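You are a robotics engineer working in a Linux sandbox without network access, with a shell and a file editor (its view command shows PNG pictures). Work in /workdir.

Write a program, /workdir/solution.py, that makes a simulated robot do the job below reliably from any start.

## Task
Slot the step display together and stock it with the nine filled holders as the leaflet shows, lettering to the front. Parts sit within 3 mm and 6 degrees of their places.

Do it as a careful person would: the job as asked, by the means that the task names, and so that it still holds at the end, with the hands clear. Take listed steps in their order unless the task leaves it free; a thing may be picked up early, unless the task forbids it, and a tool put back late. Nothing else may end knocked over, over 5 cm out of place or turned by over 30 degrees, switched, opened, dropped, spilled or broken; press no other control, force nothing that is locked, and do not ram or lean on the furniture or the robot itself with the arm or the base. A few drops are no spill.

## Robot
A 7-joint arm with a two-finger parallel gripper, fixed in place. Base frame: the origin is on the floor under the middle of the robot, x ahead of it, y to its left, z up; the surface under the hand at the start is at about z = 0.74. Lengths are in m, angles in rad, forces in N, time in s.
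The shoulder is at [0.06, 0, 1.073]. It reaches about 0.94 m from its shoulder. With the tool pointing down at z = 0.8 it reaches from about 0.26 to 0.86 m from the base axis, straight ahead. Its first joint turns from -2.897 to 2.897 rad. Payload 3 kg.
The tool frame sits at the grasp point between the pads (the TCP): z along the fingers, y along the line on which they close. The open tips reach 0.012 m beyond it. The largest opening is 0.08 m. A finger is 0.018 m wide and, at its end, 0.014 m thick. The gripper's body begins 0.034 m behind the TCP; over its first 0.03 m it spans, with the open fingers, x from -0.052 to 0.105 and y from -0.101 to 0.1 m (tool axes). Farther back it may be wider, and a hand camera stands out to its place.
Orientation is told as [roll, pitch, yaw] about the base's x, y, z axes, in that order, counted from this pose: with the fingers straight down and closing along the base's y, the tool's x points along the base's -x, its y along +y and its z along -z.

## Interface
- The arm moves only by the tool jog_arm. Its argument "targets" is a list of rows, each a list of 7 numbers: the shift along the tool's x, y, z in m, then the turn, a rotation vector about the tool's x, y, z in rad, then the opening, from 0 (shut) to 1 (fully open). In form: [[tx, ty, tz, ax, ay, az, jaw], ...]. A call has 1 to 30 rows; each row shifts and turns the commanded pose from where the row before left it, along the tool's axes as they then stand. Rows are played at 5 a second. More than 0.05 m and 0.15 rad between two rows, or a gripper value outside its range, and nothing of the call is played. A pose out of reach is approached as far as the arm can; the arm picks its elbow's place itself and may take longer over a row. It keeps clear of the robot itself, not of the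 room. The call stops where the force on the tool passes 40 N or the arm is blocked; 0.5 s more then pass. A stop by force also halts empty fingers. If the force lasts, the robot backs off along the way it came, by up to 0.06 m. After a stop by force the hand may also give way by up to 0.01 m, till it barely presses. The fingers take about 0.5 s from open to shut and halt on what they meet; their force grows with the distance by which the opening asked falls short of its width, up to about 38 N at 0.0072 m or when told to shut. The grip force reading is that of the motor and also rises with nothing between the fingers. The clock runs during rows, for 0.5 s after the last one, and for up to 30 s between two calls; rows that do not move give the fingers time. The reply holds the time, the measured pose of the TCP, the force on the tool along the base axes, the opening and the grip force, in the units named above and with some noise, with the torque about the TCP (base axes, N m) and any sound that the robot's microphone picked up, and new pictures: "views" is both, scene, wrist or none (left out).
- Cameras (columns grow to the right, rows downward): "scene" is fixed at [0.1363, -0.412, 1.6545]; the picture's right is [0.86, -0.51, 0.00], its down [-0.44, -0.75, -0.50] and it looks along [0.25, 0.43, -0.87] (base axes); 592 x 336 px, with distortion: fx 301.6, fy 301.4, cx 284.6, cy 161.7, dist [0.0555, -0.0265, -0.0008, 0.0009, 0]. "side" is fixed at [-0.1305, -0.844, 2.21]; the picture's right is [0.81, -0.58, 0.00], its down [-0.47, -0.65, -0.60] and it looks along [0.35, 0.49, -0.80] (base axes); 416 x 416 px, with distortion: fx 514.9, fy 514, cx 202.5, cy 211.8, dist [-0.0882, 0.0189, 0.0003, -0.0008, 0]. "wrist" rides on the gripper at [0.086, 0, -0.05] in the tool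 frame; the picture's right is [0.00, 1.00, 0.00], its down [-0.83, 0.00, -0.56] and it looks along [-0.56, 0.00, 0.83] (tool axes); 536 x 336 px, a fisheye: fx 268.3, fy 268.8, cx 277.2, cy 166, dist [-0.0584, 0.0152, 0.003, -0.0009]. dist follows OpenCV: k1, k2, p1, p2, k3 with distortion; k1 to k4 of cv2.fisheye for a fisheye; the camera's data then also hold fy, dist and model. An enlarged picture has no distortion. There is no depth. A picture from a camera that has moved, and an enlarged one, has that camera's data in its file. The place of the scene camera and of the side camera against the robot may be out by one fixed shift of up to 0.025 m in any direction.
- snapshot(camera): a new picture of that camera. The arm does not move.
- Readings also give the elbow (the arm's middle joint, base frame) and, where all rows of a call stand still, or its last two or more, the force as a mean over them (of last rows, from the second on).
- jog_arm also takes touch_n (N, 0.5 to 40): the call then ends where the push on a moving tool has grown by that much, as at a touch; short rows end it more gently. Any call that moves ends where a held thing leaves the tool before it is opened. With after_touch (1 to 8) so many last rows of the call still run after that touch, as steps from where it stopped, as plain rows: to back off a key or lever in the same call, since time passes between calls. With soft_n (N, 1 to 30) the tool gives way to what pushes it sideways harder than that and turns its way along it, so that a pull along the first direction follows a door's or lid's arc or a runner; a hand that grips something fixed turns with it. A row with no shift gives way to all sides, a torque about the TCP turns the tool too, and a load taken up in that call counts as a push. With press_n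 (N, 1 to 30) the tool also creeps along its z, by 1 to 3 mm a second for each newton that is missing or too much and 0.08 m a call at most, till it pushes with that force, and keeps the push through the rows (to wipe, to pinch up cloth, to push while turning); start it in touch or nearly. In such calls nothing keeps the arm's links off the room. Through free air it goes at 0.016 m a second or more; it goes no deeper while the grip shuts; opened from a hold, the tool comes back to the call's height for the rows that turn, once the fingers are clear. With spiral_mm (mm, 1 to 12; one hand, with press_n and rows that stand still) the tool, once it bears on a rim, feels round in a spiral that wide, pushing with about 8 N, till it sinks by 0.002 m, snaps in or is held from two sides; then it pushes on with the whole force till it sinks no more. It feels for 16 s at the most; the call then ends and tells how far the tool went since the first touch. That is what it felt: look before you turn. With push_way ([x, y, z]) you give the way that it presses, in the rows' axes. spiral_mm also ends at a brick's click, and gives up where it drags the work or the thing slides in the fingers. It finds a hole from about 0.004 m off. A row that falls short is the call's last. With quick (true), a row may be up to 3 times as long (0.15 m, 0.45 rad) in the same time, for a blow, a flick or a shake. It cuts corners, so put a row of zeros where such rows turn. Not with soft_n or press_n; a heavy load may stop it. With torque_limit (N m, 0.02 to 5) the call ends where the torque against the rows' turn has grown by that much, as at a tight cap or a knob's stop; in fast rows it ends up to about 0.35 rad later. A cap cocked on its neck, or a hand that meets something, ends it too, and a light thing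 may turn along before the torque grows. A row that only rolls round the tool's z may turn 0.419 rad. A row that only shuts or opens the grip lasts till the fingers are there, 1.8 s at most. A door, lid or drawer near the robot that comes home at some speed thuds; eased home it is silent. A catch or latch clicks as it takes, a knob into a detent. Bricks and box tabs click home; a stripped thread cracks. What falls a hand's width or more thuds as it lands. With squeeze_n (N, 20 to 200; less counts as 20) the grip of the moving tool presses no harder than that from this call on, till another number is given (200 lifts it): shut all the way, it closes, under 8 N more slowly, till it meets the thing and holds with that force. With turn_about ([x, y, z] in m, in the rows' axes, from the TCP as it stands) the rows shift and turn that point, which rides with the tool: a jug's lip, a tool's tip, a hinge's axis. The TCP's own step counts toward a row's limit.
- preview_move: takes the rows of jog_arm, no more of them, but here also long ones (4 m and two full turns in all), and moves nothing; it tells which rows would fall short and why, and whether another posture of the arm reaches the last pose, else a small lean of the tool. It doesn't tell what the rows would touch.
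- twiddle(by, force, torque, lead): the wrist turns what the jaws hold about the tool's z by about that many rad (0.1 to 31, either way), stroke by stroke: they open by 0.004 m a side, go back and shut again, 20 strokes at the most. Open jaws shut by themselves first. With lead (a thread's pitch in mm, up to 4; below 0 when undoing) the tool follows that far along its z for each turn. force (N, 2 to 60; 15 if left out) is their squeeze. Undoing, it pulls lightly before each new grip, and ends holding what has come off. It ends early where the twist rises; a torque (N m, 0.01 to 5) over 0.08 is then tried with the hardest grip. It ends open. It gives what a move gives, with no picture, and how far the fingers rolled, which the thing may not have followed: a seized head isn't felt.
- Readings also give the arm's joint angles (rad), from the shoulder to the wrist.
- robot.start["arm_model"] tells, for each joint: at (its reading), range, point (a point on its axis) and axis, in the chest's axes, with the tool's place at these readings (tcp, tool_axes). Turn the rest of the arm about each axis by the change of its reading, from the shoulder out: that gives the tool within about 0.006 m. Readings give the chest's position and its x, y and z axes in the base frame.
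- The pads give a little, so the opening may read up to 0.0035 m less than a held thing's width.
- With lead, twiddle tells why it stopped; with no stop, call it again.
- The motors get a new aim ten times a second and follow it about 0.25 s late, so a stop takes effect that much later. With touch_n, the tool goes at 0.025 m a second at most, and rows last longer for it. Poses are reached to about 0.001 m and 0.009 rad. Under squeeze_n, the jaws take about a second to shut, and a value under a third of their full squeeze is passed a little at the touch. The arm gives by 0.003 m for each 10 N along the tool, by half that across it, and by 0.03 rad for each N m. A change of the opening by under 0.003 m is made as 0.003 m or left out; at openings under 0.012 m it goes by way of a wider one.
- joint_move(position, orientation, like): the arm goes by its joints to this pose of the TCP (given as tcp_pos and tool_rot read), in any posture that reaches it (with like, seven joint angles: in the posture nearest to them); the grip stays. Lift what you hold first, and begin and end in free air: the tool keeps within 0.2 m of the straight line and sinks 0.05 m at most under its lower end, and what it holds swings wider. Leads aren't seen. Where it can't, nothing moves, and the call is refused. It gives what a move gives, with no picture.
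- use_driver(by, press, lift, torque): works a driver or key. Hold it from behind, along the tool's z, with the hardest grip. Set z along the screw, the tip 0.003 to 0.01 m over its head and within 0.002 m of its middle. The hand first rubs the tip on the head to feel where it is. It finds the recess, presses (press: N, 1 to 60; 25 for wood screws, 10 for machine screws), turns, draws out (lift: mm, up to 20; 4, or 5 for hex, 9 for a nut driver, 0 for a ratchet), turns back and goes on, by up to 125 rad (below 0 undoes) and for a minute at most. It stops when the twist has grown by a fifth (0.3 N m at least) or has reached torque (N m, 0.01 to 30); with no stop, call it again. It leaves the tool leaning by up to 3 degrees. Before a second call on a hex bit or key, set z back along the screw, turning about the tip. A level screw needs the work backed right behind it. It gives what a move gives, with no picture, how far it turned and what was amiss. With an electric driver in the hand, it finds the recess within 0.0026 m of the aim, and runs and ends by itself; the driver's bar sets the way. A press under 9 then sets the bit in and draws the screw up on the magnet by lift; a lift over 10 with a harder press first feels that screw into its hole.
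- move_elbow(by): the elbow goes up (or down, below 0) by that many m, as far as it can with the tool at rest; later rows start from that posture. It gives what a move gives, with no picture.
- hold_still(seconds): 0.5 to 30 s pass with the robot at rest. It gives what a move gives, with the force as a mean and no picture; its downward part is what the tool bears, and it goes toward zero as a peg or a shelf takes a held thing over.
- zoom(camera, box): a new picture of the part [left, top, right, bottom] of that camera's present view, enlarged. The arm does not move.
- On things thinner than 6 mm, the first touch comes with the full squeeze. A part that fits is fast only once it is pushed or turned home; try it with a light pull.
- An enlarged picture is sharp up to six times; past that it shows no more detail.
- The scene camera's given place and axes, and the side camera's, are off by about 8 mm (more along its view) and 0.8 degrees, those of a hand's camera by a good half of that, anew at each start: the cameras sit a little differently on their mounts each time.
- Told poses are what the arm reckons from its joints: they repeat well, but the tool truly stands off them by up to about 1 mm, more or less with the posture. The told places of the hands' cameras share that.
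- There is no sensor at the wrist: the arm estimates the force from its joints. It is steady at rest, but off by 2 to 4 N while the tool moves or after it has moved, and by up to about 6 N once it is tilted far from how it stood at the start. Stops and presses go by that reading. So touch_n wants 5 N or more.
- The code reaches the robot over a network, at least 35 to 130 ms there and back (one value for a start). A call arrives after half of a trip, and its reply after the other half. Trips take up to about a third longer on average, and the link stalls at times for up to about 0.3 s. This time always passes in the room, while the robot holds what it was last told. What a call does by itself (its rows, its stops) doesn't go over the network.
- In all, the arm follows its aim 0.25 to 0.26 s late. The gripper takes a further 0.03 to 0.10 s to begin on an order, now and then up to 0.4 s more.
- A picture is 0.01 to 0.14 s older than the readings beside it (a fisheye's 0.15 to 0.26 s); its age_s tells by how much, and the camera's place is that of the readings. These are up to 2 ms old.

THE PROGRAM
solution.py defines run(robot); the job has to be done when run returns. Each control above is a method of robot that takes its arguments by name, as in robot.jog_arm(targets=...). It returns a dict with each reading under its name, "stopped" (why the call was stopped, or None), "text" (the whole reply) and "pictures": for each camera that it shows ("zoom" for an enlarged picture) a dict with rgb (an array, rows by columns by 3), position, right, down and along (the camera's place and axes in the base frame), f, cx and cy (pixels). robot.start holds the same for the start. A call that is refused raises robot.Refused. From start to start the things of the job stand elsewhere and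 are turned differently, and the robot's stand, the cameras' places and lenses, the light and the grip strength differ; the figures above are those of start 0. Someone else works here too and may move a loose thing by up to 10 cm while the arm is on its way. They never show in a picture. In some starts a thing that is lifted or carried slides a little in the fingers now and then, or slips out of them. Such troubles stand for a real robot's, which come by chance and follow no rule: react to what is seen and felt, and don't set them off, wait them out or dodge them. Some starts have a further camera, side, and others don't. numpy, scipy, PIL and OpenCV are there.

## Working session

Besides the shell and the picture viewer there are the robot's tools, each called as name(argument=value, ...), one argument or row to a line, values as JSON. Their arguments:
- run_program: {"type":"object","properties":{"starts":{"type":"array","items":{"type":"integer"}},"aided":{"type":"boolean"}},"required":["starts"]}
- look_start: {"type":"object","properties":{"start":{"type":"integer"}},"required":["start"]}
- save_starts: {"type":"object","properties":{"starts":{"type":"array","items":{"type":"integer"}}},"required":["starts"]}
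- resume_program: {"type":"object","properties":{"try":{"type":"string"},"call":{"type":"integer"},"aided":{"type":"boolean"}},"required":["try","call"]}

Start 0 reads:
time_s: 0.0
tcp_pos: [0.3708, 0.2679, 1.07]
tool_rot: [0.0, 0.0, 0.0]
force: [0.0, 0.0, 0.0]
wrist_torque: [0.0, 0.0, 0.0]
finger_gap: 0.08
finger_force: 0.1
joint angles: [0.7, -0.417, 0.01, 2.505, 0.005, 1.052, 0.707]
elbow: [0.0191, -0.033, 1.3949]
chest position: [-0.0001, -0.0, 1.073]
chest axes: [[1.0, 0.0004, 0.0], [-0.0004, 1.0, 0.0], [0.0, 0.0, 1.0]]
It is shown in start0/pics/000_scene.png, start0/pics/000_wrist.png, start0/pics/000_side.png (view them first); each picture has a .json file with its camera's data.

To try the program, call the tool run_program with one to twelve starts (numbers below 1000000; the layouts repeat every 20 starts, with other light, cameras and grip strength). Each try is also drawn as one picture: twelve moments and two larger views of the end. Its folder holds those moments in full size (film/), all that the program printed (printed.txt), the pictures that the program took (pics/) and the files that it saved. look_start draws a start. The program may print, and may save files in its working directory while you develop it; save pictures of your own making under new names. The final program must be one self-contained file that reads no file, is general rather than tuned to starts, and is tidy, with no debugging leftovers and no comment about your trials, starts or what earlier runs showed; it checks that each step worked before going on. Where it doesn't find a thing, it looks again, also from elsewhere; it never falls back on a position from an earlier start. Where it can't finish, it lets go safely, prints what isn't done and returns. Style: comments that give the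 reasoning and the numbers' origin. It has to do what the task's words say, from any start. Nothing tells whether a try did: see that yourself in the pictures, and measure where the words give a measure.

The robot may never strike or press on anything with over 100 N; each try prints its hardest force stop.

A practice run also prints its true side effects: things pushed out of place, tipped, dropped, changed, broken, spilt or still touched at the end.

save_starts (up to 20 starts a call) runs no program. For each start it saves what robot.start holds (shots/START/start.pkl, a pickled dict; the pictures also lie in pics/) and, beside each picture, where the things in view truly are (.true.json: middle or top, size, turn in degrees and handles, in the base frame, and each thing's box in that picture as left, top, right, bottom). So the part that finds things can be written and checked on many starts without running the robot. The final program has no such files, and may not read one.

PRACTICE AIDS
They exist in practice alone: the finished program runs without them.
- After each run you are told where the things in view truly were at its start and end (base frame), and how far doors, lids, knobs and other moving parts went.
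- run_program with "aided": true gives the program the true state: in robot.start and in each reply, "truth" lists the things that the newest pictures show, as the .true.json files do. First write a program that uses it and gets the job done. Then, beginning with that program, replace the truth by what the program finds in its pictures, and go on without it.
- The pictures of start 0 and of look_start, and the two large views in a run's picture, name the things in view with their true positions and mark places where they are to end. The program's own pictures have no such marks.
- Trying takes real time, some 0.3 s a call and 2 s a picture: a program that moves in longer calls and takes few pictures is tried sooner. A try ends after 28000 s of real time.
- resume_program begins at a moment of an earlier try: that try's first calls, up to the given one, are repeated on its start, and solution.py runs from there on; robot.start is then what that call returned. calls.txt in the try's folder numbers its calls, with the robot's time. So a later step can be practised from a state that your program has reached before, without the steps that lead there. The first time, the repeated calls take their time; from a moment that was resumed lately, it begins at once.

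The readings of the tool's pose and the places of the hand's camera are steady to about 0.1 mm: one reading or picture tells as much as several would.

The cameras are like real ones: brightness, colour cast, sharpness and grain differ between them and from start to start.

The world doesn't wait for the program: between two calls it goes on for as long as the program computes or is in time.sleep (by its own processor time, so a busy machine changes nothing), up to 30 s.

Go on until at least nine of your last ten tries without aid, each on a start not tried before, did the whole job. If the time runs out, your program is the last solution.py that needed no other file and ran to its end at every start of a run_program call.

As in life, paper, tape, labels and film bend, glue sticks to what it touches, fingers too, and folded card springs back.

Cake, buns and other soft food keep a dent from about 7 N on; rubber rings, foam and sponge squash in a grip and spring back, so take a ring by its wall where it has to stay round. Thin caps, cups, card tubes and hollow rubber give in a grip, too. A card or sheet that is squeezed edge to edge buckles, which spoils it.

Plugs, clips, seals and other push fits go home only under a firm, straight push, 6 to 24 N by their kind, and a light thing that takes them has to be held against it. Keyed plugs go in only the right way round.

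```bash
cd /workdir && ls -laR . | head -60 && nproc && free -g && python3 -c "import sys; print(sys.version)" && pip list 2>/dev/null | head -50
```

```text
.:
total 16
drwxr-xr-x  4 agent agent 4096 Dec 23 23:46 .
drwxr-xr-x 22 root  root  4096 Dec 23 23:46 ..
drwxr-xr-x  2 agent agent 4096 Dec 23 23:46 pics
drwxr-xr-x  3 agent agent 4096 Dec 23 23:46 start0

./pics:
total 8
drwxr-xr-x 2 agent agent 4096 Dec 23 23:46 .
drwxr-xr-x 4 agent agent 4096 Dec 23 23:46 ..

./start0:
total 12
drwxr-xr-x 3 agent agent 4096 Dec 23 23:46 .
drwxr-xr-x 4 agent agent 4096 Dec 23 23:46 ..
drwxr-xr-x 2 agent agent 4096 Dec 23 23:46 pics

./start0/pics:
total 836
drwxr-xr-x 2 agent agent   4096 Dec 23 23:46 .
drwxr-xr-x 3 agent agent   4096 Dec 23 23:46 ..
-rw-r--r-- 1 agent agent    277 Jan  1  1970 000_scene.json
-rw-r--r-- 1 agent agent 322321 Jan  1  1970 000_scene.png
-rw-r--r-- 1 agent agent    275 Jan  1  1970 000_side.json
-rw-r--r-- 1 agent agent 278463 Jan  1  1970 000_side.png
-rw-r--r-- 1 agent agent    270 Jan  1  1970 000_wrist.json
-rw-r--r-- 1 agent agent 232274 Jan  1  1970 000_wrist.png
2
               total        used        free      shared  buff/cache   available
Mem:               3           0           3           0           0           3
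Swap:              0           0           0
3.13.15 (main, Aug  5 2026, 12:25:43) [GCC 15.3.0]
```

View /workdir/start0/pics/000_scene.png

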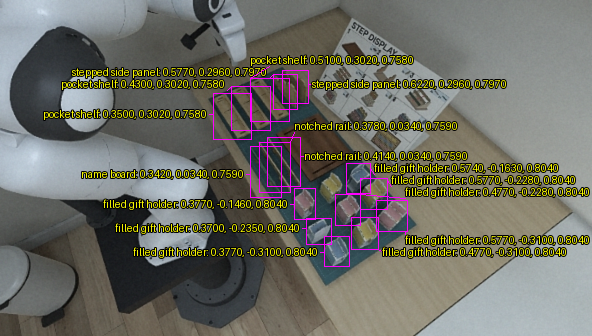

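View /workdir/start0/pics/000_wrist.png

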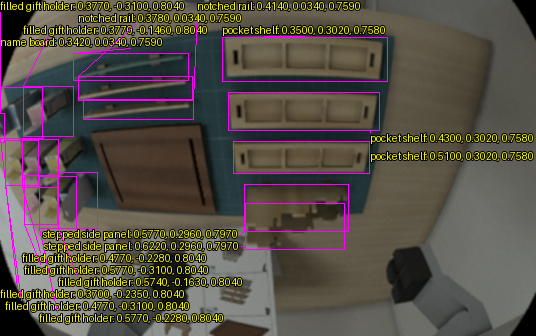

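View /workdir/start0/pics/000_side.png

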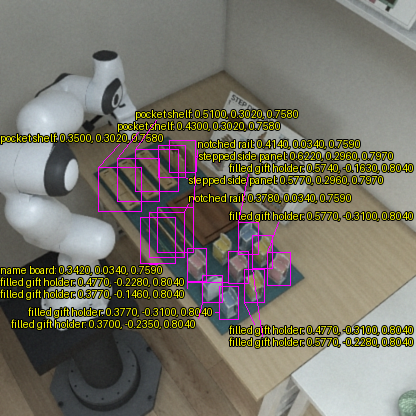

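save_starts(
  starts=[0,1,2,3,4,5,6,7,8,9,10,11,12,13,14,15,16,17,18,19],
)

```text
shots/0: start.pkl, pics/000_scene.true.json, pics/000_wrist.true.json, pics/000_side.true.json
shots/1: start.pkl, pics/000_scene.true.json, pics/000_wrist.true.json, pics/000_side.true.json
shots/2: start.pkl, pics/000_scene.true.json, pics/000_wrist.true.json, pics/000_side.true.json
shots/3: start.pkl, pics/000_scene.true.json, pics/000_wrist.true.json, pics/000_side.true.json
shots/4: start.pkl, pics/000_scene.true.json, pics/000_wrist.true.json, pics/000_side.true.json
shots/5: start.pkl, pics/000_scene.true.json, pics/000_wrist.true.json, pics/000_side.true.json
shots/6: start.pkl, pics/000_scene.true.json, pics/000_wrist.true.json, pics/000_side.true.json
shots/7: start.pkl, pics/000_scene.true.json, pics/000_wrist.true.json, pics/000_side.true.json
shots/8: start.pkl, pics/000_scene.true.json, pics/000_wrist.true.json, pics/000_side.true.json
shots/9: start.pkl, pics/000_scene.true.json, pics/000_wrist.true.json, pics/000_side.true.json
shots/10: start.pkl, pics/000_scene.true.json, pics/000_wrist.true.json, pics/000_side.true.json
shots/11: start.pkl, pics/000_scene.true.json, pics/000_wrist.true.json, pics/000_side.true.json
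shots/12: start.pkl, pics/000_scene.true.json, pics/000_wrist.true.json, pics/000_side.true.json
shots/13: start.pkl, pics/000_scene.true.json, pics/000_wrist.true.json, pics/000_side.true.json
shots/14: start.pkl, pics/000_scene.true.json, pics/000_wrist.true.json, pics/000_side.true.json
shots/15: start.pkl, pics/000_scene.true.json, pics/000_wrist.true.json, pics/000_side.true.json
shots/16: start.pkl, pics/000_scene.true.json, pics/000_wrist.true.json, pics/000_side.true.json
shots/17: start.pkl, pics/000_scene.true.json, pics/000_wrist.true.json, pics/000_side.true.json
shots/18: start.pkl, pics/000_scene.true.json, pics/000_wrist.true.json, pics/000_side.true.json
shots/19: start.pkl, pics/000_scene.true.json, pics/000_wrist.true.json, pics/000_side.true.json
```

```bash
cd /workdir && cat start0/pics/*.json; ls -R shots | head -40; python3 -c "import cv2, scipy, numpy, PIL; print(cv2.__version__, scipy.__version__, numpy.__version__, PIL.__version__)"; python3 -c "import matplotlib" ; which gcc g++
```

```text
{"position": [0.1363, -0.412, 1.6545], "right": [0.8623, -0.5064, 0.0], "down": [-0.4396, -0.7487, -0.4962], "along": [0.2513, 0.4279, -0.8682], "f": 301.6, "cx": 284.6, "cy": 161.7, "fy": 301.4, "dist": [0.0555, -0.0265, -0.0008, 0.0009, 0], "model": "radial", "age_s": 0.139}{"position": [-0.1305, -0.844, 2.21], "right": [0.8124, -0.5831, 0.0], "down": [-0.4651, -0.648, -0.6031], "along": [0.3517, 0.4899, -0.7977], "f": 514.9, "cx": 202.5, "cy": 211.8, "fy": 514.0, "dist": [-0.0882, 0.0189, 0.0003, -0.0008, 0], "model": "radial", "age_s": 0.121}{"position": [0.2852, 0.2683, 1.1196], "right": [-0.0008, 1.0, -0.0002], "down": [0.827, 0.0008, 0.5623], "along": [0.5623, 0.0002, -0.827], "f": 268.3, "cx": 277.2, "cy": 166.0, "fy": 268.8, "dist": [-0.0584, 0.0152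, 0.003, -0.0009], "model": "fisheye", "age_s": 0.193}shots:
0
1
10
11
12
13
14
15
16
17
18
19
2
3
4
5
6
7
8
9

shots/0:
pics
start.pkl

shots/0/pics:
000_scene.json
000_scene.png
000_scene.true.json
000_side.json
000_side.png
000_side.true.json
000_wrist.json
000_wrist.png
000_wrist.true.json

shots/1:
pics
start.pkl
4.12.0 1.16.1 2.3.5 12.3.0Traceback (most recent call last):
  File "<string>", line 1, in <module>
    import matplotlib
ModuleNotFoundError: No module named 'matplotlib'
which: no gcc in (/usr/local/sbin:/usr/local/bin:/usr/sbin:/usr/bin:/sbin:/bin)
which: no g++ in (/usr/local/sbin:/usr/local/bin:/usr/sbin:/usr/bin:/sbin:/bin)
```

```bash
cd /workdir && python3 -c "
import json,pickle
t=json.load(open('shots/0/pics/000_scene.true.json'))
print(type(t))
for x in (t if isinstance(t,list) else t.items()): print(x)
s=pickle.load(open('shots/0/start.pkl','rb'))
for k,v in s.items():
    if k!='pictures': print(k,v)
for k,v in s['pictures'].items(): print(k,{a:(b if a!='rgb' else b.shape) for a,b in v.items()})
"
python3 -c "
import cv2,numpy as np
ims=[cv2.imread(f'/workdir/shots/{i}/pics/000_scene.png')[:, 120:520] for i in range(20)]
cv2.imwrite('/workdir/pics/m_scene.png',np.vstack([np.hstack(ims[i*5:i*5+5]) for i in range(4)]))
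"
```

```text
<class 'dict'>
('time_s', 0.0)
('things', [{'name': 'stepped side panel', 'centre': [0.577, 0.296, 0.797], 'size': [0.006, 0.168, 0.103], 'yaw': -180.0, 'tilt': 0, 'foot_top_z': [0.746, 0.848], 'box': [273, 74, 297, 109]}, {'name': 'stepped side panel', 'centre': [0.622, 0.296, 0.797], 'size': [0.006, 0.168, 0.103], 'yaw': -180.0, 'tilt': 0, 'foot_top_z': [0.746, 0.848], 'box': [282, 70, 308, 103]}, {'name': 'name board', 'centre': [0.342, 0.034, 0.759], 'size': [0.208, 0.004, 0.026], 'yaw': -90.0, 'tilt': 0, 'foot_top_z': [0.746, 0.772], 'box': [250, 146, 281, 197]}, {'name': 'pocket shelf', 'centre': [0.35, 0.302, 0.758], 'size': [0.212, 0.054, 0.009], 'yaw': -90.0, 'tilt': 0, 'foot_top_z': [0.754, 0.763], 'box': [213, 93, 251, 139]}, {'name': 'filled gift holder', 'centre': [0.477, -0.228, 0.804], 'size': [0.051, 0.034, 0.116], 'yaw': -92.0, 'tilt': 0, 'foot_top_z': [0.746, 0.862], 'box': [335, 194, 360, 225]}, {'name': 'filled gift holder', 'centre': [0.377, -0.146, 0.804], 'size': [0.051, 0.034, 0.116], 'yaw': -85.0, 'tilt': 0, 'foot_top_z': [0.746, 0.862], 'box': [294, 188, 315, 219]}, {'name': 'filled gift holder', 'centre': [0.577, -0.31, 0.804], 'size': [0.051, 0.034, 0.116], 'yaw': -78.0, 'tilt': 0, 'foot_top_z': [0.746, 0.862], 'box': [376, 200, 407, 231]}, {'name': 'notched rail', 'centre': [0.378, 0.034, 0.759], 'size': [0.208, 0.004, 0.026], 'yaw': -90.0, 'tilt': 0, 'foot_top_z': [0.746, 0.772], 'box': [259, 142, 290, 192]}, {'name': 'pocket shelf', 'centre': [0.43, 0.302, 0.758], 'size': [0.212, 0.054, 0.009], 'yaw': -90.0, 'tilt': 0, 'foot_top_z': [0.754, 0.763], 'box': [231, 86, 270, 130]}, {'name': 'filled gift holder', 'centre': [0.377, -0.31, 0.804], 'size': [0.051, 0.034, 0.116], 'yaw': -96.0, 'tilt': 0, 'foot_top_z': [0.746, 0.862], 'box':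 [324, 236, 349, 266]}, {'name': 'filled gift holder', 'centre': [0.574, -0.163, 0.804], 'size': [0.051, 0.034, 0.116], 'yaw': 3.0, 'tilt': 0, 'foot_top_z': [0.746, 0.862], 'box': [346, 163, 370, 193]}, {'name': 'filled gift holder', 'centre': [0.37, -0.235, 0.804], 'size': [0.051, 0.034, 0.116], 'yaw': 178.0, 'tilt': 0, 'foot_top_z': [0.746, 0.862], 'box': [306, 218, 331, 244]}, {'name': 'notched rail', 'centre': [0.414, 0.034, 0.759], 'size': [0.208, 0.004, 0.026], 'yaw': -90.0, 'tilt': 0, 'foot_top_z': [0.746, 0.772], 'box': [267, 137, 300, 186]}, {'name': 'pocket shelf', 'centre': [0.51, 0.302, 0.758], 'size': [0.212, 0.054, 0.009], 'yaw': -90.0, 'tilt': 0, 'foot_top_z': [0.754, 0.763], 'box': [250, 78, 289, 121]}, {'name': 'filled gift holder', 'centre': [0.477, -0.31, 0.804], 'size': [0.051, 0.034, 0.116], 'yaw': -100.0, 'tilt': 0, 'foot_top_z': [0.746, 0.862], 'box': [351, 217, 378, 249]}, {'name': 'filled gift holder', 'centre': [0.577, -0.228, 0.804], 'size': [0.051, 0.034, 0.116], 'yaw': -93.0, 'tilt': 0, 'foot_top_z': [0.746, 0.862], 'box': [360, 178, 387, 209]}])
stopped None
text time_s: 0.0
tcp_pos: [0.3708, 0.2679, 1.07]
tool_rot: [0.0, 0.0, 0.0]
force: [0.0, 0.0, 0.0]
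wrist_torque: [0.0, 0.0, 0.0]
finger_gap: 0.08
finger_force: 0.1
joint angles: [0.7, -0.417, 0.01, 2.505, 0.005, 1.052, 0.707]
elbow: [0.0191, -0.033, 1.3949]
chest position: [-0.0001, -0.0, 1.073]
chest axes: [[1.0, 0.0004, 0.0], [-0.0004, 1.0, 0.0], [0.0, 0.0, 1.0]]
time_s 0.0
tcp_pos [0.3708, 0.2679, 1.07]
tool_rot [0.0, 0.0, 0.0]
force [0.0, 0.0, 0.0]
wrist_torque [0.0, 0.0, 0.0]
finger_gap 0.08
finger_force 0.1
joint angles [0.7, -0.417, 0.01, 2.505, 0.005, 1.052, 0.707]
elbow [0.0191, -0.033, 1.3949]
chest position [-0.0001, -0.0, 1.073]
chest axes [[1.0, 0.0004, 0.0], [-0.0004, 1.0, 0.0], [0.0, 0.0, 1.0]]
arm_model {'at': [0.69988, -0.41661, 0.01065, 2.50507, 0.00506, 1.05261, 0.70686], 'range': [[-2.86234, 2.86234], [-1.72788, 1.72788], [-2.86234, 2.86234], [0.10472, 3.03687], [-2.86234, 2.86234], [-0.57596, 3.12414], [-3.64774, 2.07694]], 'point': [[0.06, 0.0, 0.0], [0.06, 0.0, 0.0], [-0.0378, -0.0824, 0.289], [0.0193, -0.0331, 0.3224], [0.3038, 0.2105, 0.204], [0.3038, 0.2105, 0.204], [0.3707, 0.2677, 0.0971]], 'axis': [[0.0, 0.0, 1.0], [-0.6441, 0.765, 0.0], [-0.3096, -0.2606, 0.9145], [-0.6514, 0.7587, -0.0043], [0.6607, 0.5645, -0.4949], [-0.6496, 0.7603, 0.0001], [0.0003, 0.0004, -1.0]], 'slides': [False, False, False, False, False, False, False], 'tcp': [0.3708, 0.2677, -0.0029], 'tool_axes': [[-1.0, -0.0001, -0.0003], [-0.0001, 1.0, 0.0004], [0.0003, 0.0004, -1.0]]}
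scene {'position': array([ 0.1363, -0.412 ,  1.6545]), 'right': array([ 0.8623, -0.5064,  0.    ]), 'down': array([-0.4396, -0.7487, -0.4962]), 'along': array([ 0.2513,  0.4279, -0.8682]), 'f': 301.6, 'cx': 284.6, 'cy': 161.7, 'fy': 301.4, 'dist': array([ 0.0555, -0.0265, -0.0008,  0.0009,  0.    ]), 'model': 'radial', 'age_s': 0.139, 'rgb': (336, 592, 3)}
wrist {'position': array([0.2852, 0.2683, 1.1196]), 'right': array([-8.e-04,  1.e+00, -2.e-04]), 'down': array([8.270e-01, 8.000e-04, 5.623e-01]), 'along': array([ 5.623e-01,  2.000e-04, -8.270e-01]), 'f': 268.3, 'cx': 277.2, 'cy': 166.0, 'fy': 268.8, 'dist': array([-0.0584,  0.0152,  0.003 , -0.0009]), 'model': 'fisheye', 'age_s': 0.193, 'rgb': (336, 536, 3)}
side {'position': array([-0.1305, -0.844 ,  2.21  ]), 'right': array([ 0.8124, -0.5831,  0.    ]), 'down': array([-0.4651, -0.648 , -0.6031]), 'along': array([ 0.3517,  0.4899, -0.7977]), 'f': 514.9, 'cx': 202.5, 'cy': 211.8, 'fy': 514.0, 'dist': array([-0.0882,  0.0189,  0.0003, -0.0008,  0.    ]), 'model': 'radial', 'age_s': 0.121, 'rgb': (416, 416, 3)}
```

View /workdir/pics/m_scene.png

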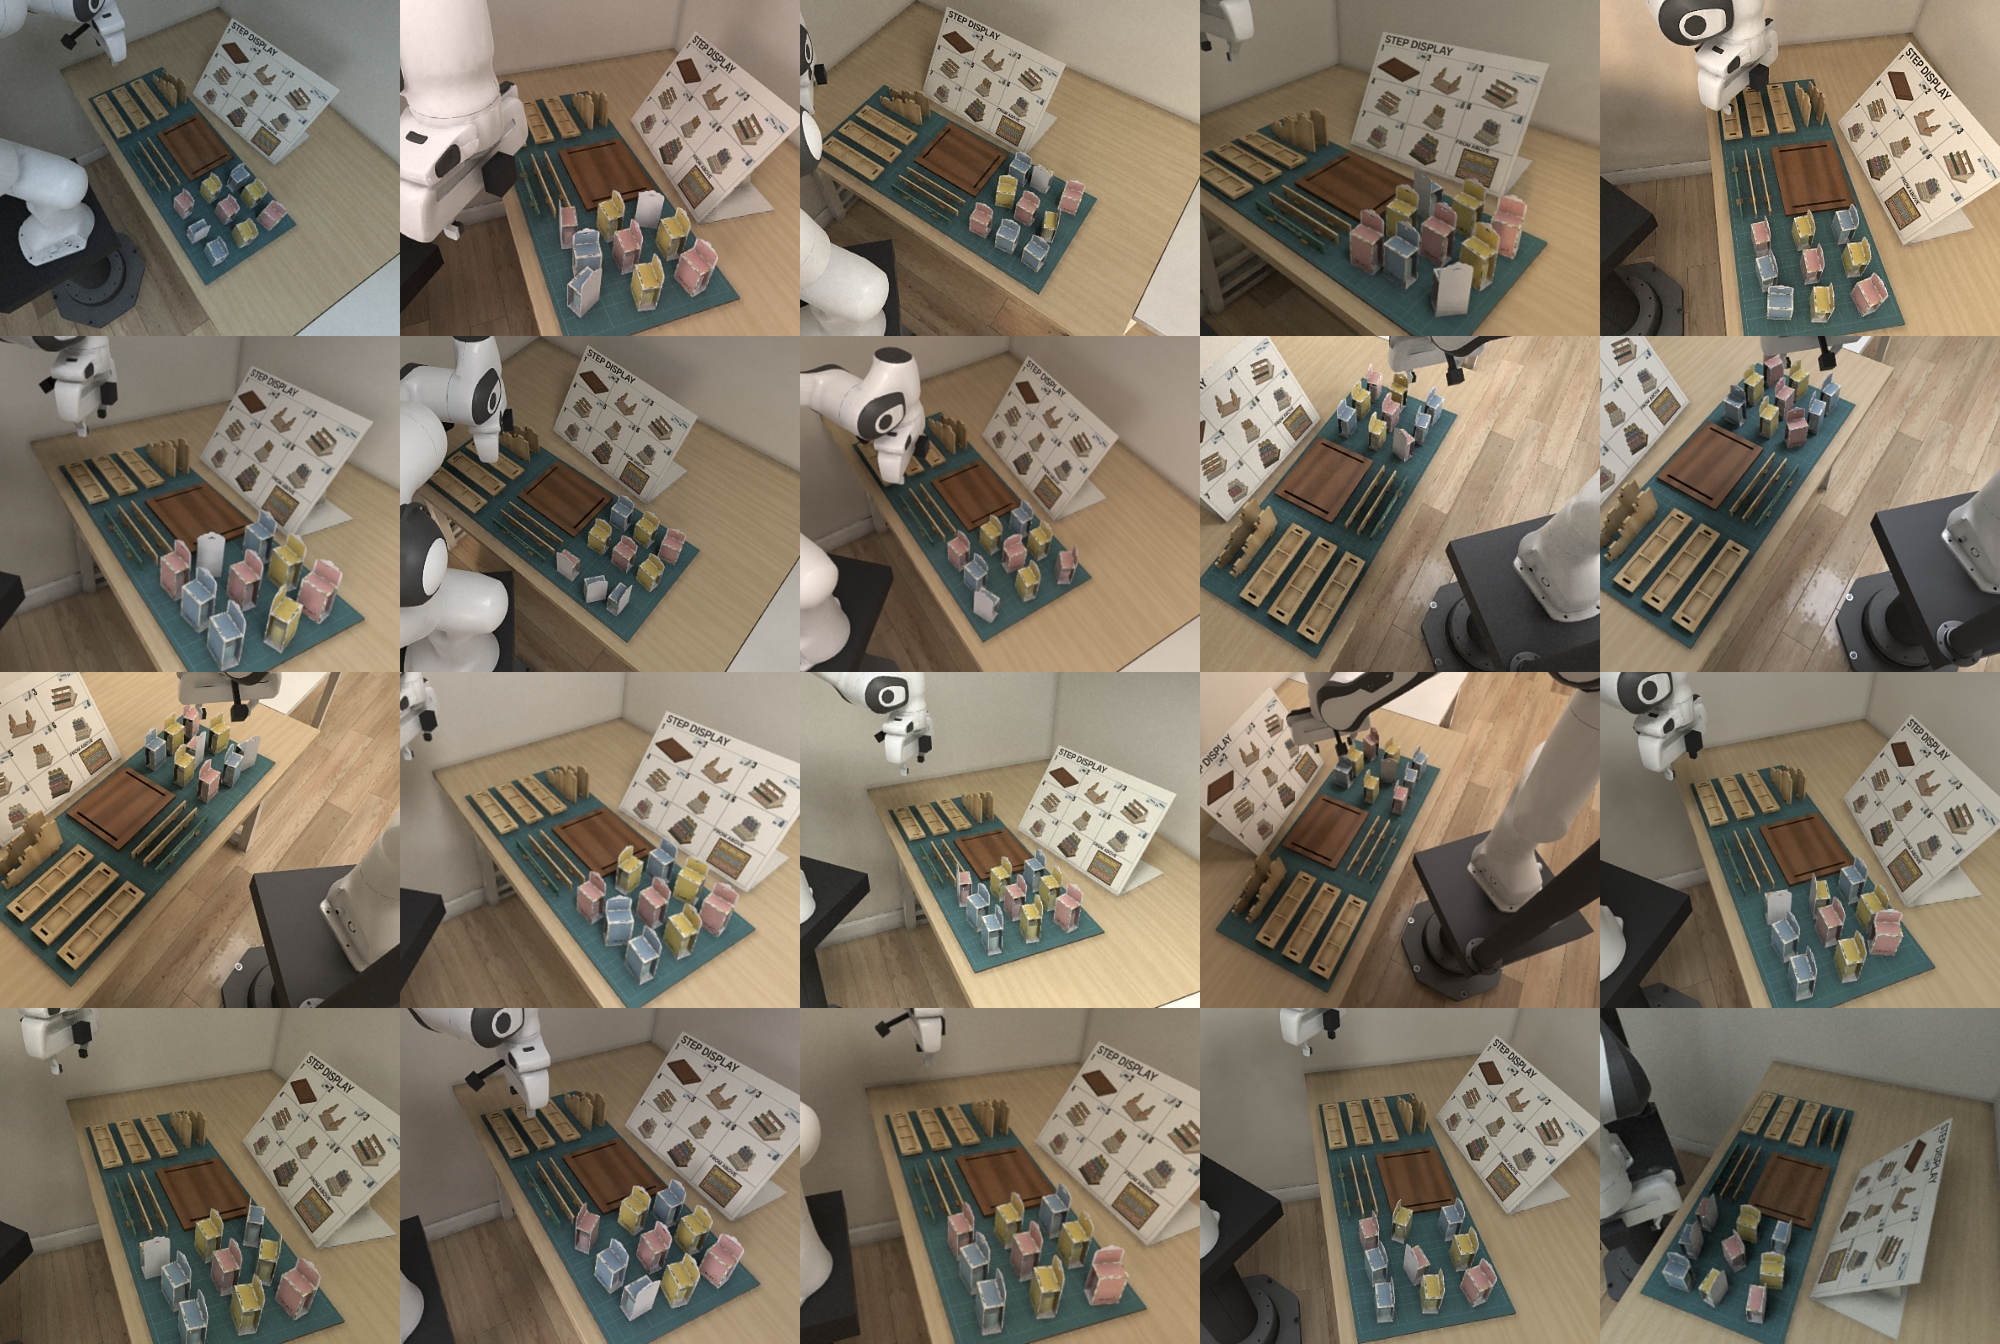

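```bash
cd /workdir && cat > /tmp/l.py <<'E'
import json,pickle,numpy as np
for i in range(20):
    s=pickle.load(open(f'shots/{i}/start.pkl','rb'))
    th={}
    for c in ('scene','wrist','side'):
        for x in json.load(open(f'shots/{i}/pics/000_{c}.true.json'))['things']:
            th[(x['name'],tuple(x['centre']))]=x
    print('==',i,s['tcp_pos'],s['tool_rot'],s['chest position'],s['chest axes'][0],{k:(v['rgb'].shape[:2],v['f'],v['model']) for k,v in s['pictures'].items()}, np.round(s['pictures']['wrist']['position']-s['tcp_pos'],4),s['pictures']['wrist']['along'])
    out={}
    for k in sorted(th):
        x=th[k]; out.setdefault(k[0].split()[-1],[]).append(f"({x['centre'][0]*1000:.0f},{x['centre'][1]*1000:.0f},{x['yaw']:.0f})")
    print('  '+' | '.join(k+' '+''.join(v) for k,v in out.items()), set(x['foot_top_z'][0] for x in th.values()))
E
python3 /tmp/l.py
```

```text
== 0 [0.3708, 0.2679, 1.07] [0.0, 0.0, 0.0] [-0.0001, -0.0, 1.073] [1.0, 0.0004, 0.0] {'scene': ((336, 592), 301.6, 'radial'), 'wrist': ((336, 536), 268.3, 'fisheye'), 'side': ((416, 416), 514.9, 'radial')} [-0.0856  0.0004  0.0496] [ 5.623e-01  2.000e-04 -8.270e-01]
  holder (370,-235,178)(377,-310,-96)(377,-146,-85)(477,-310,-100)(477,-228,-92)(574,-163,3)(577,-310,-78)(577,-228,-93) | board (342,34,-90) | rail (378,34,-90)(414,34,-90) | shelf (350,302,-90)(430,302,-90)(510,302,-90) | panel (577,296,-180)(622,296,-180) {0.746, 0.754}
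== 1 [0.3887, 0.1319, 1.0682] [0.0, 0.0, 0.0] [-0.0, -0.0002, 1.0731] [1.0, 0.0, 0.0] {'scene': ((336, 592), 385.1, 'radial'), 'wrist': ((336, 536), 268.3, 'fisheye'), 'side': ((416, 416), 507.5, 'radial')} [-0.0858 -0.0006  0.0495] [ 0.5627 -0.0011 -0.8266]
  holder (405,354,123)(474,297,35)(497,235,-108)(534,353,-47)(540,476,-165)(592,295,-55)(605,424,-48)(663,366,-33) | board (253,443,-45) | rail (279,468,-45)(304,494,-45) | shelf (69,638,-45)(126,694,-45)(182,751,-45) | panel (234,794,-135)(266,826,-135) {0.746, 0.754}
== 2 [0.0225, 0.4935, 1.0416] [0.002, 0.002, 0.002] [-0.0, 0.0002, 1.073] [1.0, 0.0, 0.0] {'scene': ((336, 592), 460.6, 'radial'), 'wrist': ((336, 536), 268.3, 'fisheye'), 'side': ((416, 416), 349.0, 'radial')} [-0.0855 -0.0002  0.0495] [ 0.5628  0.0032 -0.8266]
  holder (405,199,-40)(463,141,-37)(521,83,-51)(534,212,-47)(547,340,-44)(582,156,-112)(605,307,135)(663,224,-33) | board (253,301,-45) | rail (279,327,-45)(304,352,-45) | shelf (69,496,-45)(126,553,-45)(182,610,-45) | panel (234,653,-135)(266,684,-135) {0.746, 0.754}
== 3 [0.4281, 0.2367, 1.0655] [0.0, 0.0, 0.002] [0.0, 0.0, 1.0729] [1.0, 0.0004, 0.0] {'scene': ((336, 592), 460.6, 'radial'), 'wrist': ((336, 536), 268.3, 'fisheye'), 'side': ((416, 416), 514.9, 'radial')} [-0.0861 -0.0006  0.0496] [ 5.626e-01 -8.000e-04 -8.268e-01]
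  holder (427,-146,-85)(442,-211,-91)(444,-311,140)(527,-310,-100)(527,-228,-92)(620,-140,78)(627,-310,-78)(627,-228,-93) | board (392,34,-90) | rail (428,34,-90)(464,34,-90) | shelf (400,302,-90)(480,302,-90)(560,302,-90) | panel (627,296,-180)(672,296,-180) {0.746, 0.754}
== 4 [0.3003, 0.4366, 1.0618] [0.0, 0.0, 0.0] [-0.0, -0.0001, 1.073] [1.0, 0.0, 0.0] {'scene': ((336, 592), 363.4, 'radial'), 'wrist': ((336, 536), 268.3, 'fisheye'), 'side': ((416, 416), 514.9, 'radial')} [-0.0871  0.0001  0.0493] [ 5.636e-01 -5.000e-04 -8.261e-01]
  holder (441,305,-40)(499,247,-37)(561,207,34)(569,318,-47)(582,446,-44)(627,260,-55)(640,388,-48)(698,330,-33) | board (288,407,-45) | rail (314,433,-45)(339,458,-45) | shelf (105,602,-45)(161,659,-45)(218,716,-45) | panel (269,759,-135)(301,791,-135) {0.746, 0.754}
== 5 [0.2426, 0.4485, 0.9976] [0.0, 0.0, 0.0] [-0.0002, 0.0, 1.0729] [1.0, 0.0, 0.0] {'scene': ((336, 592), 410.1, 'radial'), 'wrist': ((336, 536), 268.3, 'fisheye'), 'side': ((416, 416), 514.9, 'radial')} [-0.0859  0.0006  0.0493] [ 0.5617  0.0012 -0.8274]
  holder (476,270,-40)(534,212,-37)(592,154,-51)(605,282,-47)(617,411,-44)(675,353,-48)(680,216,66)(733,295,-33) | board (324,372,-45) | rail (349,397,-45)(375,423,-45) | shelf (140,567,-45)(197,624,-45)(253,680,-45) | panel (305,723,-135)(337,755,-135) {0.746, 0.754}
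== 6 [0.1547, 0.3721, 1.0883] [0.0, 0.0, 0.0] [0.0, 0.0, 1.0731] [1.0, 0.0, 0.0] {'scene': ((336, 592), 460.6, 'radial'), 'wrist': ((336, 536), 268.3, 'fisheye'), 'side': ((416, 416), 373.0, 'radial')} [-0.0861  0.0005  0.0496] [ 5.626e-01 -1.000e-04 -8.267e-01]
  holder (315,198,137)(378,126,-172)(433,93,-134)(463,212,-47)(476,340,-44)(521,154,-55)(534,282,-48)(592,224,-33) | board (182,301,-45) | rail (208,327,-45)(233,352,-45) | shelf (-1,496,-45)(55,553,-45)(112,610,-45) | panel (163,653,-135)(195,684,-135) {0.746, 0.754}
== 7 [0.2012, 0.3159, 1.0397] [0.0, 0.0, 0.0] [0.0, -0.0, 1.073] [1.0, 0.0, 0.0] {'scene': ((336, 592), 460.6, 'radial'), 'wrist': ((336, 536), 268.3, 'fisheye'), 'side': ((416, 416), 330.0, 'radial')} [-0.0863 -0.0006  0.0497] [ 5.624e-01 -1.000e-04 -8.269e-01]
  holder (335,270,-40)(393,212,-37)(435,143,157)(476,411,-44)(477,295,38)(521,224,-55)(534,353,-48)(609,295,-77) | board (182,372,-45) | rail (208,397,-45)(233,423,-45) | shelf (-1,567,-45)(55,624,-45)(112,680,-45) | panel (163,723,-135)(195,755,-135) {0.746, 0.754}
== 8 [0.4387, 0.2076, 1.0453] [0.0, 0.0, 0.002] [0.0, -0.0001, 1.073] [1.0, 0.0, 0.0] {'scene': ((336, 592), 365.8, 'radial'), 'wrist': ((336, 536), 268.3, 'fisheye'), 'side': ((416, 416), 385.9, 'radial')} [-0.0862  0.0006  0.0493] [ 5.619e-01  6.000e-04 -8.272e-01]
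  holder (455,245,24)(499,176,-37)(557,118,-51)(569,247,-47)(582,376,-44)(638,205,-140)(640,318,-48)(698,260,-33) | board (289,337,-45) | rail (314,362,-45)(339,387,-45) | shelf (105,532,-45)(161,588,-45)(218,645,-45) | panel (269,688,-135)(301,720,-135) {0.746, 0.754}
== 9 [0.3931, 0.3526, 1.0446] [0.0, -0.002, 0.002] [-0.0001, 0.0001, 1.0731] [1.0, 0.0, 0.0] {'scene': ((336, 592), 399.7, 'radial'), 'wrist': ((336, 536), 268.3, 'fisheye'), 'side': ((416, 416), 361.2, 'radial')} [-0.0869  0.0006  0.0494] [ 0.5631  0.0014 -0.8264]
  holder (420,351,-88)(463,282,-37)(521,224,-51)(534,353,-47)(536,492,-138)(592,295,-55)(605,424,-48)(661,352,-67) | board (253,443,-45) | rail (279,468,-45)(304,494,-45) | shelf (69,638,-45)(126,694,-45)(182,751,-45) | panel (234,794,-135)(266,826,-135) {0.746, 0.754}
== 10 [0.4002, 0.274, 1.0234] [0.0, 0.0, 0.0] [-0.0001, 0.0001, 1.073] [1.0, 0.0, 0.0] {'scene': ((336, 592), 396.0, 'radial'), 'wrist': ((336, 536), 268.3, 'fisheye'), 'side': ((416, 416), 325.1, 'radial')} [-0.0866 -0.0001  0.0496] [ 0.5623 -0.0013 -0.8269]
  holder (413,284,-44)(463,212,-37)(515,163,116)(539,302,140)(547,411,-44)(592,224,-55)(605,353,-48)(663,295,-33) | board (253,372,-45) | rail (279,397,-45)(304,423,-45) | shelf (69,567,-45)(126,624,-45)(182,680,-45) | panel (234,723,-135)(266,755,-135) {0.746, 0.754}
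== 11 [0.0521, 0.441, 1.0002] [0.0, 0.0, -0.002] [0.0001, 0.0001, 1.0731] [1.0, 0.0, 0.0] {'scene': ((336, 592), 394.3, 'radial'), 'wrist': ((336, 536), 268.3, 'fisheye'), 'side': ((416, 416), 514.9, 'radial')} [-0.086  -0.0006  0.0497] [ 5.623e-01 -3.000e-04 -8.270e-01]
  holder (511,234,-40)(576,182,17)(627,118,-51)(640,247,-47)(653,376,-44)(698,189,-55)(718,328,-27)(769,260,-33) | board (359,337,-45) | rail (385,362,-45)(410,387,-45) | shelf (175,532,-45)(232,588,-45)(289,645,-45) | panel (340,688,-135)(372,720,-135) {0.746, 0.754}
== 12 [0.2495, 0.3657, 1.0369] [0.0, 0.0, 0.0] [0.0, 0.0, 1.0728] [1.0, 0.0, 0.0] {'scene': ((336, 592), 460.6, 'radial'), 'wrist': ((336, 536), 268.3, 'fisheye'), 'side': ((416, 416), 514.9, 'radial')} [-0.0857 -0.0005  0.0495] [ 5.632e-01 -5.000e-04 -8.263e-01]
  holder (468,211,121)(534,141,-37)(592,83,-51)(605,212,-47)(617,340,-44)(663,154,-55)(675,282,-48)(733,224,-33) | board (324,301,-45) | rail (349,327,-45)(375,352,-45) | shelf (140,496,-45)(197,553,-45)(253,610,-45) | panel (305,653,-135)(337,684,-135) {0.746, 0.754}
== 13 [0.4159, 0.3745, 0.9993] [0.0, 0.0, 0.0] [0.0001, 0.0, 1.0731] [1.0, 0.0, 0.0] {'scene': ((336, 592), 332.6, 'radial'), 'wrist': ((336, 536), 268.3, 'fisheye'), 'side': ((416, 416), 364.8, 'radial')} [-0.0858  0.0006  0.0493] [ 5.629e-01  4.000e-04 -8.265e-01]
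  holder (335,199,-40)(393,141,-37)(451,83,-51)(461,190,66)(494,337,-137)(521,154,-55)(534,282,-48)(588,208,-163) | board (182,301,-45) | rail (208,327,-45)(233,352,-45) | shelf (-1,496,-45)(55,553,-45)(112,610,-45) | panel (163,653,-135)(195,684,-135) {0.746, 0.754}
== 14 [0.0842, 0.3735, 1.0022] [0.002, 0.0, 0.0] [0.0001, 0.0001, 1.0732] [1.0, 0.0, 0.0] {'scene': ((336, 592), 373.7, 'radial'), 'wrist': ((336, 536), 268.3, 'fisheye'), 'side': ((416, 416), 514.9, 'radial')} [-0.0857  0.0001  0.0493] [ 5.636e-01 -5.000e-04 -8.260e-01]
  holder (382,244,-143)(428,176,-37)(486,118,-51)(499,247,-47)(511,376,-44)(557,189,-55)(569,318,-48)(610,268,21) | board (218,337,-45) | rail (243,362,-45)(269,387,-45) | shelf (34,532,-45)(91,588,-45)(147,645,-45) | panel (199,688,-135)(231,720,-135) {0.746, 0.754}
== 15 [0.1653, 0.4477, 1.0631] [-0.002, 0.0, 0.0] [0.0001, -0.0001, 1.0732] [1.0, 0.0, 0.0] {'scene': ((336, 592), 385.4, 'radial'), 'wrist': ((336, 536), 268.3, 'fisheye'), 'side': ((416, 416), 514.9, 'radial')} [-0.086   0.0009  0.0495] [ 5.615e-01 -1.000e-04 -8.275e-01]
  holder (470,252,-135)(534,212,-37)(592,154,-51)(605,282,-47)(620,422,102)(663,224,-55)(668,340,-79)(733,295,-33) | board (324,372,-45) | rail (349,397,-45)(375,423,-45) | shelf (140,567,-45)(197,624,-45)(253,680,-45) | panel (305,723,-135)(337,755,-135) {0.746, 0.754}
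== 16 [0.4376, 0.21, 0.9914] [0.0, 0.0, 0.0] [0.0, 0.0002, 1.073] [1.0, 0.0, 0.0] {'scene': ((336, 592), 386.5, 'radial'), 'wrist': ((336, 536), 268.3, 'fisheye'), 'side': ((416, 416), 514.9, 'radial')} [-0.087   0.0004  0.0494] [ 5.633e-01  6.000e-04 -8.263e-01]
  holder (477,-128,-82)(480,-28,38)(494,-201,-176)(577,-210,-100)(577,-128,-92)(677,-210,-78)(677,-128,-93)(677,-46,-89) | board (442,134,-90) | rail (478,134,-90)(514,134,-90) | shelf (450,402,-90)(530,402,-90)(610,402,-90) | panel (677,396,180)(722,396,180) {0.746, 0.754}
== 17 [0.4106, 0.38, 0.9871] [0.0, 0.002, -0.002] [0.0001, 0.0, 1.0729] [1.0, 0.0, 0.0] {'scene': ((336, 592), 408.5, 'radial'), 'wrist': ((336, 536), 268.3, 'fisheye'), 'side': ((416, 416), 514.9, 'radial')} [-0.0868  0.0008  0.0494] [ 0.5604 -0.0012 -0.8282]
  holder (377,-210,-96)(377,-128,-82)(377,-46,-85)(477,-210,-100)(477,-128,-92)(577,-128,-93)(577,-46,-89)(587,-223,-11) | board (342,134,-90) | rail (378,134,-90)(414,134,-90) | shelf (350,402,-90)(430,402,-90)(510,402,-90) | panel (577,396,180)(622,396,180) {0.746, 0.754}
== 18 [0.143, 0.4632, 1.0871] [-0.002, -0.002, 0.007] [-0.0001, 0.0001, 1.0729] [1.0, 0.0, 0.0] {'scene': ((336, 592), 378.2, 'radial'), 'wrist': ((336, 536), 268.3, 'fisheye'), 'side': ((416, 416), 514.9, 'radial')} [-0.0858 -0.0012  0.0492] [ 0.565   0.0017 -0.8251]
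  holder (441,234,-40)(499,176,-37)(557,118,-51)(571,230,149)(582,376,-44)(627,189,-55)(640,318,-48)(698,260,-33) | board (289,337,-45) | rail (314,362,-45)(339,387,-45) | shelf (105,532,-45)(161,588,-45)(218,645,-45) | panel (269,688,-135)(301,720,-135) {0.746, 0.754}
== 19 [0.5109, 0.083, 1.0292] [0.002, 0.0, -0.002] [-0.0001, 0.0001, 1.073] [1.0, 0.0, 0.0] {'scene': ((336, 592), 335.7, 'radial'), 'wrist': ((336, 536), 268.3, 'fisheye'), 'side': ((416, 416), 401.1, 'radial')} [-0.0858  0.0004  0.0493] [ 0.5611 -0.0013 -0.8277]
  holder (370,234,-40)(428,176,-37)(497,128,47)(501,258,7)(511,376,-44)(557,189,-55)(582,317,59)(627,260,-33) | board (218,337,-45) | rail (243,362,-45)(269,387,-45) | shelf (34,532,-45)(91,588,-45)(147,645,-45) | panel (199,688,-135)(231,720,-135) {0.746, 0.754}
```

look_start(
  start=3,
)

```text
time_s: 0.0
tcp_pos: [0.4281, 0.2367, 1.0655]
tool_rot: [0.0, 0.0, 0.002]
force: [0.0, 0.0, 0.0]
wrist_torque: [0.0, 0.0, 0.0]
finger_gap: 0.0799
finger_force: 0.1
joint angles: [0.56, -0.325, 0.01, 2.433, 0.003, 1.031, 0.567]
elbow: [0.0412, -0.0109, 1.399]
chest position: [0.0, 0.0, 1.0729]
chest axes: [[1.0, 0.0004, 0.0], [-0.0004, 1.0, 0.0], [0.0, 0.0, 1.0]]
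pictures: runs/002_start3/pics/000_scene.png, runs/002_start3/pics/000_wrist.png, runs/002_start3/pics/000_side.png
```

```bash
cd /workdir && python3 -c "
import cv2,numpy as np
a=cv2.imread('runs/002_start3/pics/000_scene.png');b=cv2.imread('shots/3/pics/000_wrist.png')
a=cv2.resize(a,None,fx=3,fy=3,interpolation=cv2.INTER_CUBIC);b=cv2.resize(b,None,fx=3,fy=3,interpolation=cv2.INTER_CUBIC)
cv2.imwrite('pics/a.png',a);cv2.imwrite('pics/b.png',b)"
```

```text
(no output)
```

View /workdir/pics/b.png

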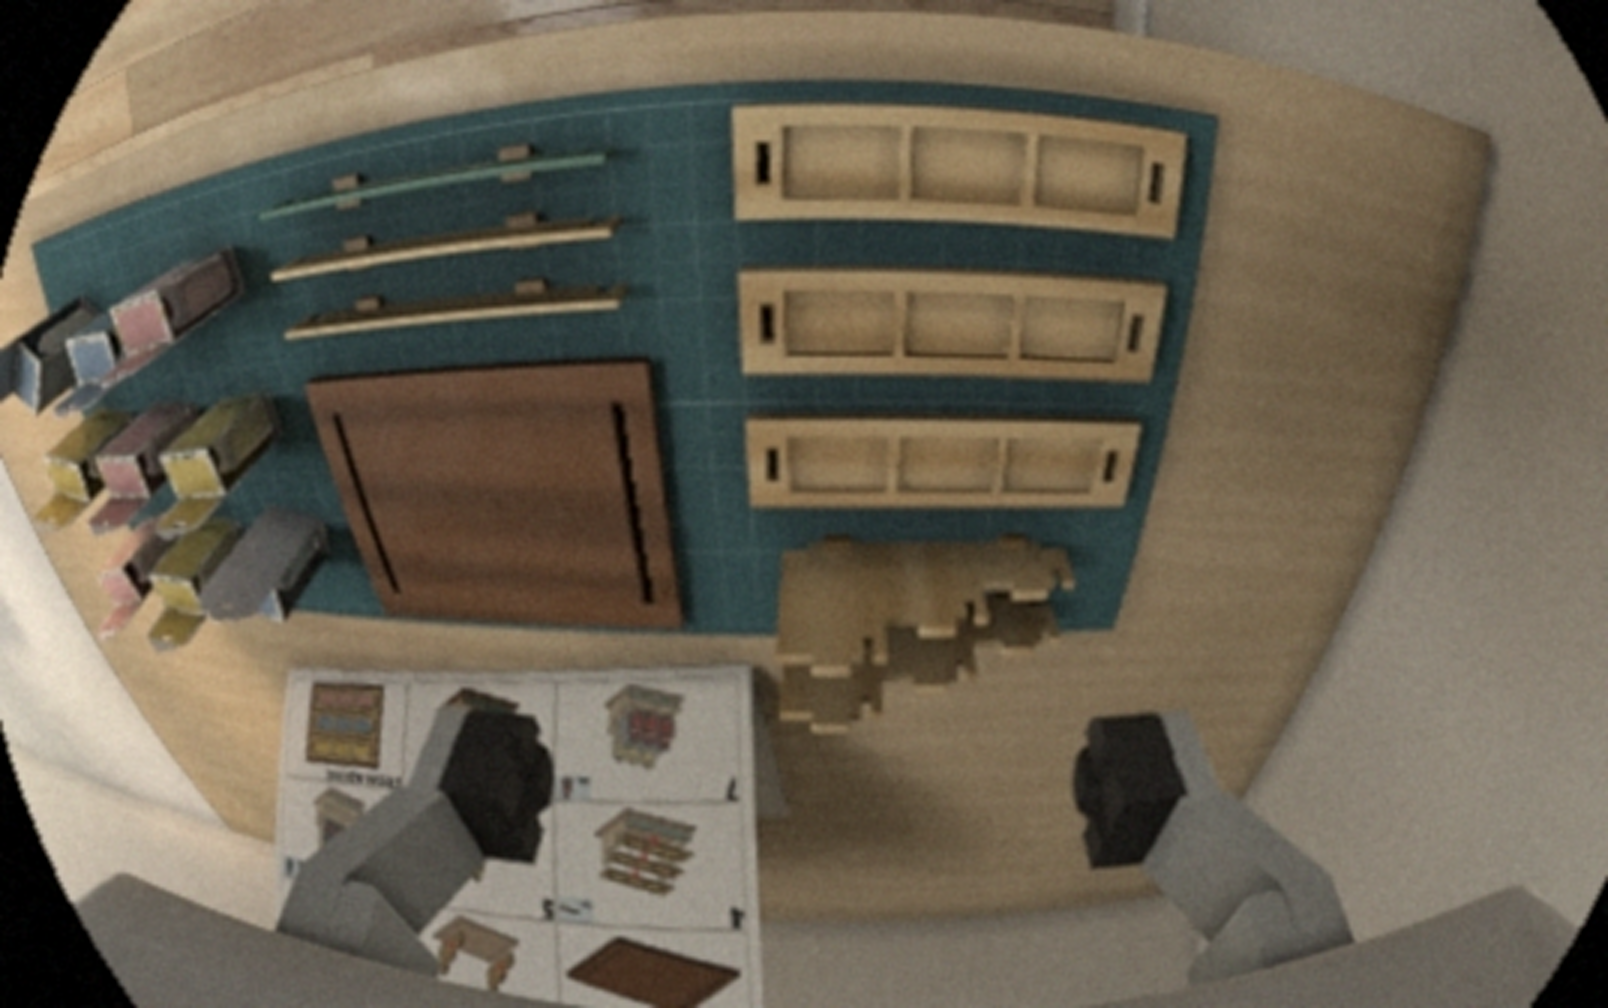

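```bash
cd /workdir && cat > solution.py <<'E'
import numpy as np, cv2, pickle
from scipy.spatial.transform import Rotation as Rot
def run(robot):
    r=robot.zoom(camera='scene',box=[260,25,480,200]); print(r['text']); print({k:(v if k!='rgb' else v.shape) for k,v in r['pictures']['zoom'].items()})
    r=robot.joint_move(position=[0.62,0.0,1.10],orientation=[0,-0.3,0]); print(r['text'])
    r=robot.snapshot(camera='wrist'); print(r['text'])
    print(r.get('truth'))
    for box in ([150,20,400,270],[200,50,300,110],[230,100,330,200]):
        r=robot.zoom(camera='wrist',box=box); print(r['text']); print({k:(v if k!='rgb' else v.shape) for k,v in r['pictures']['zoom'].items()})
E
```

```text
(no output)
```

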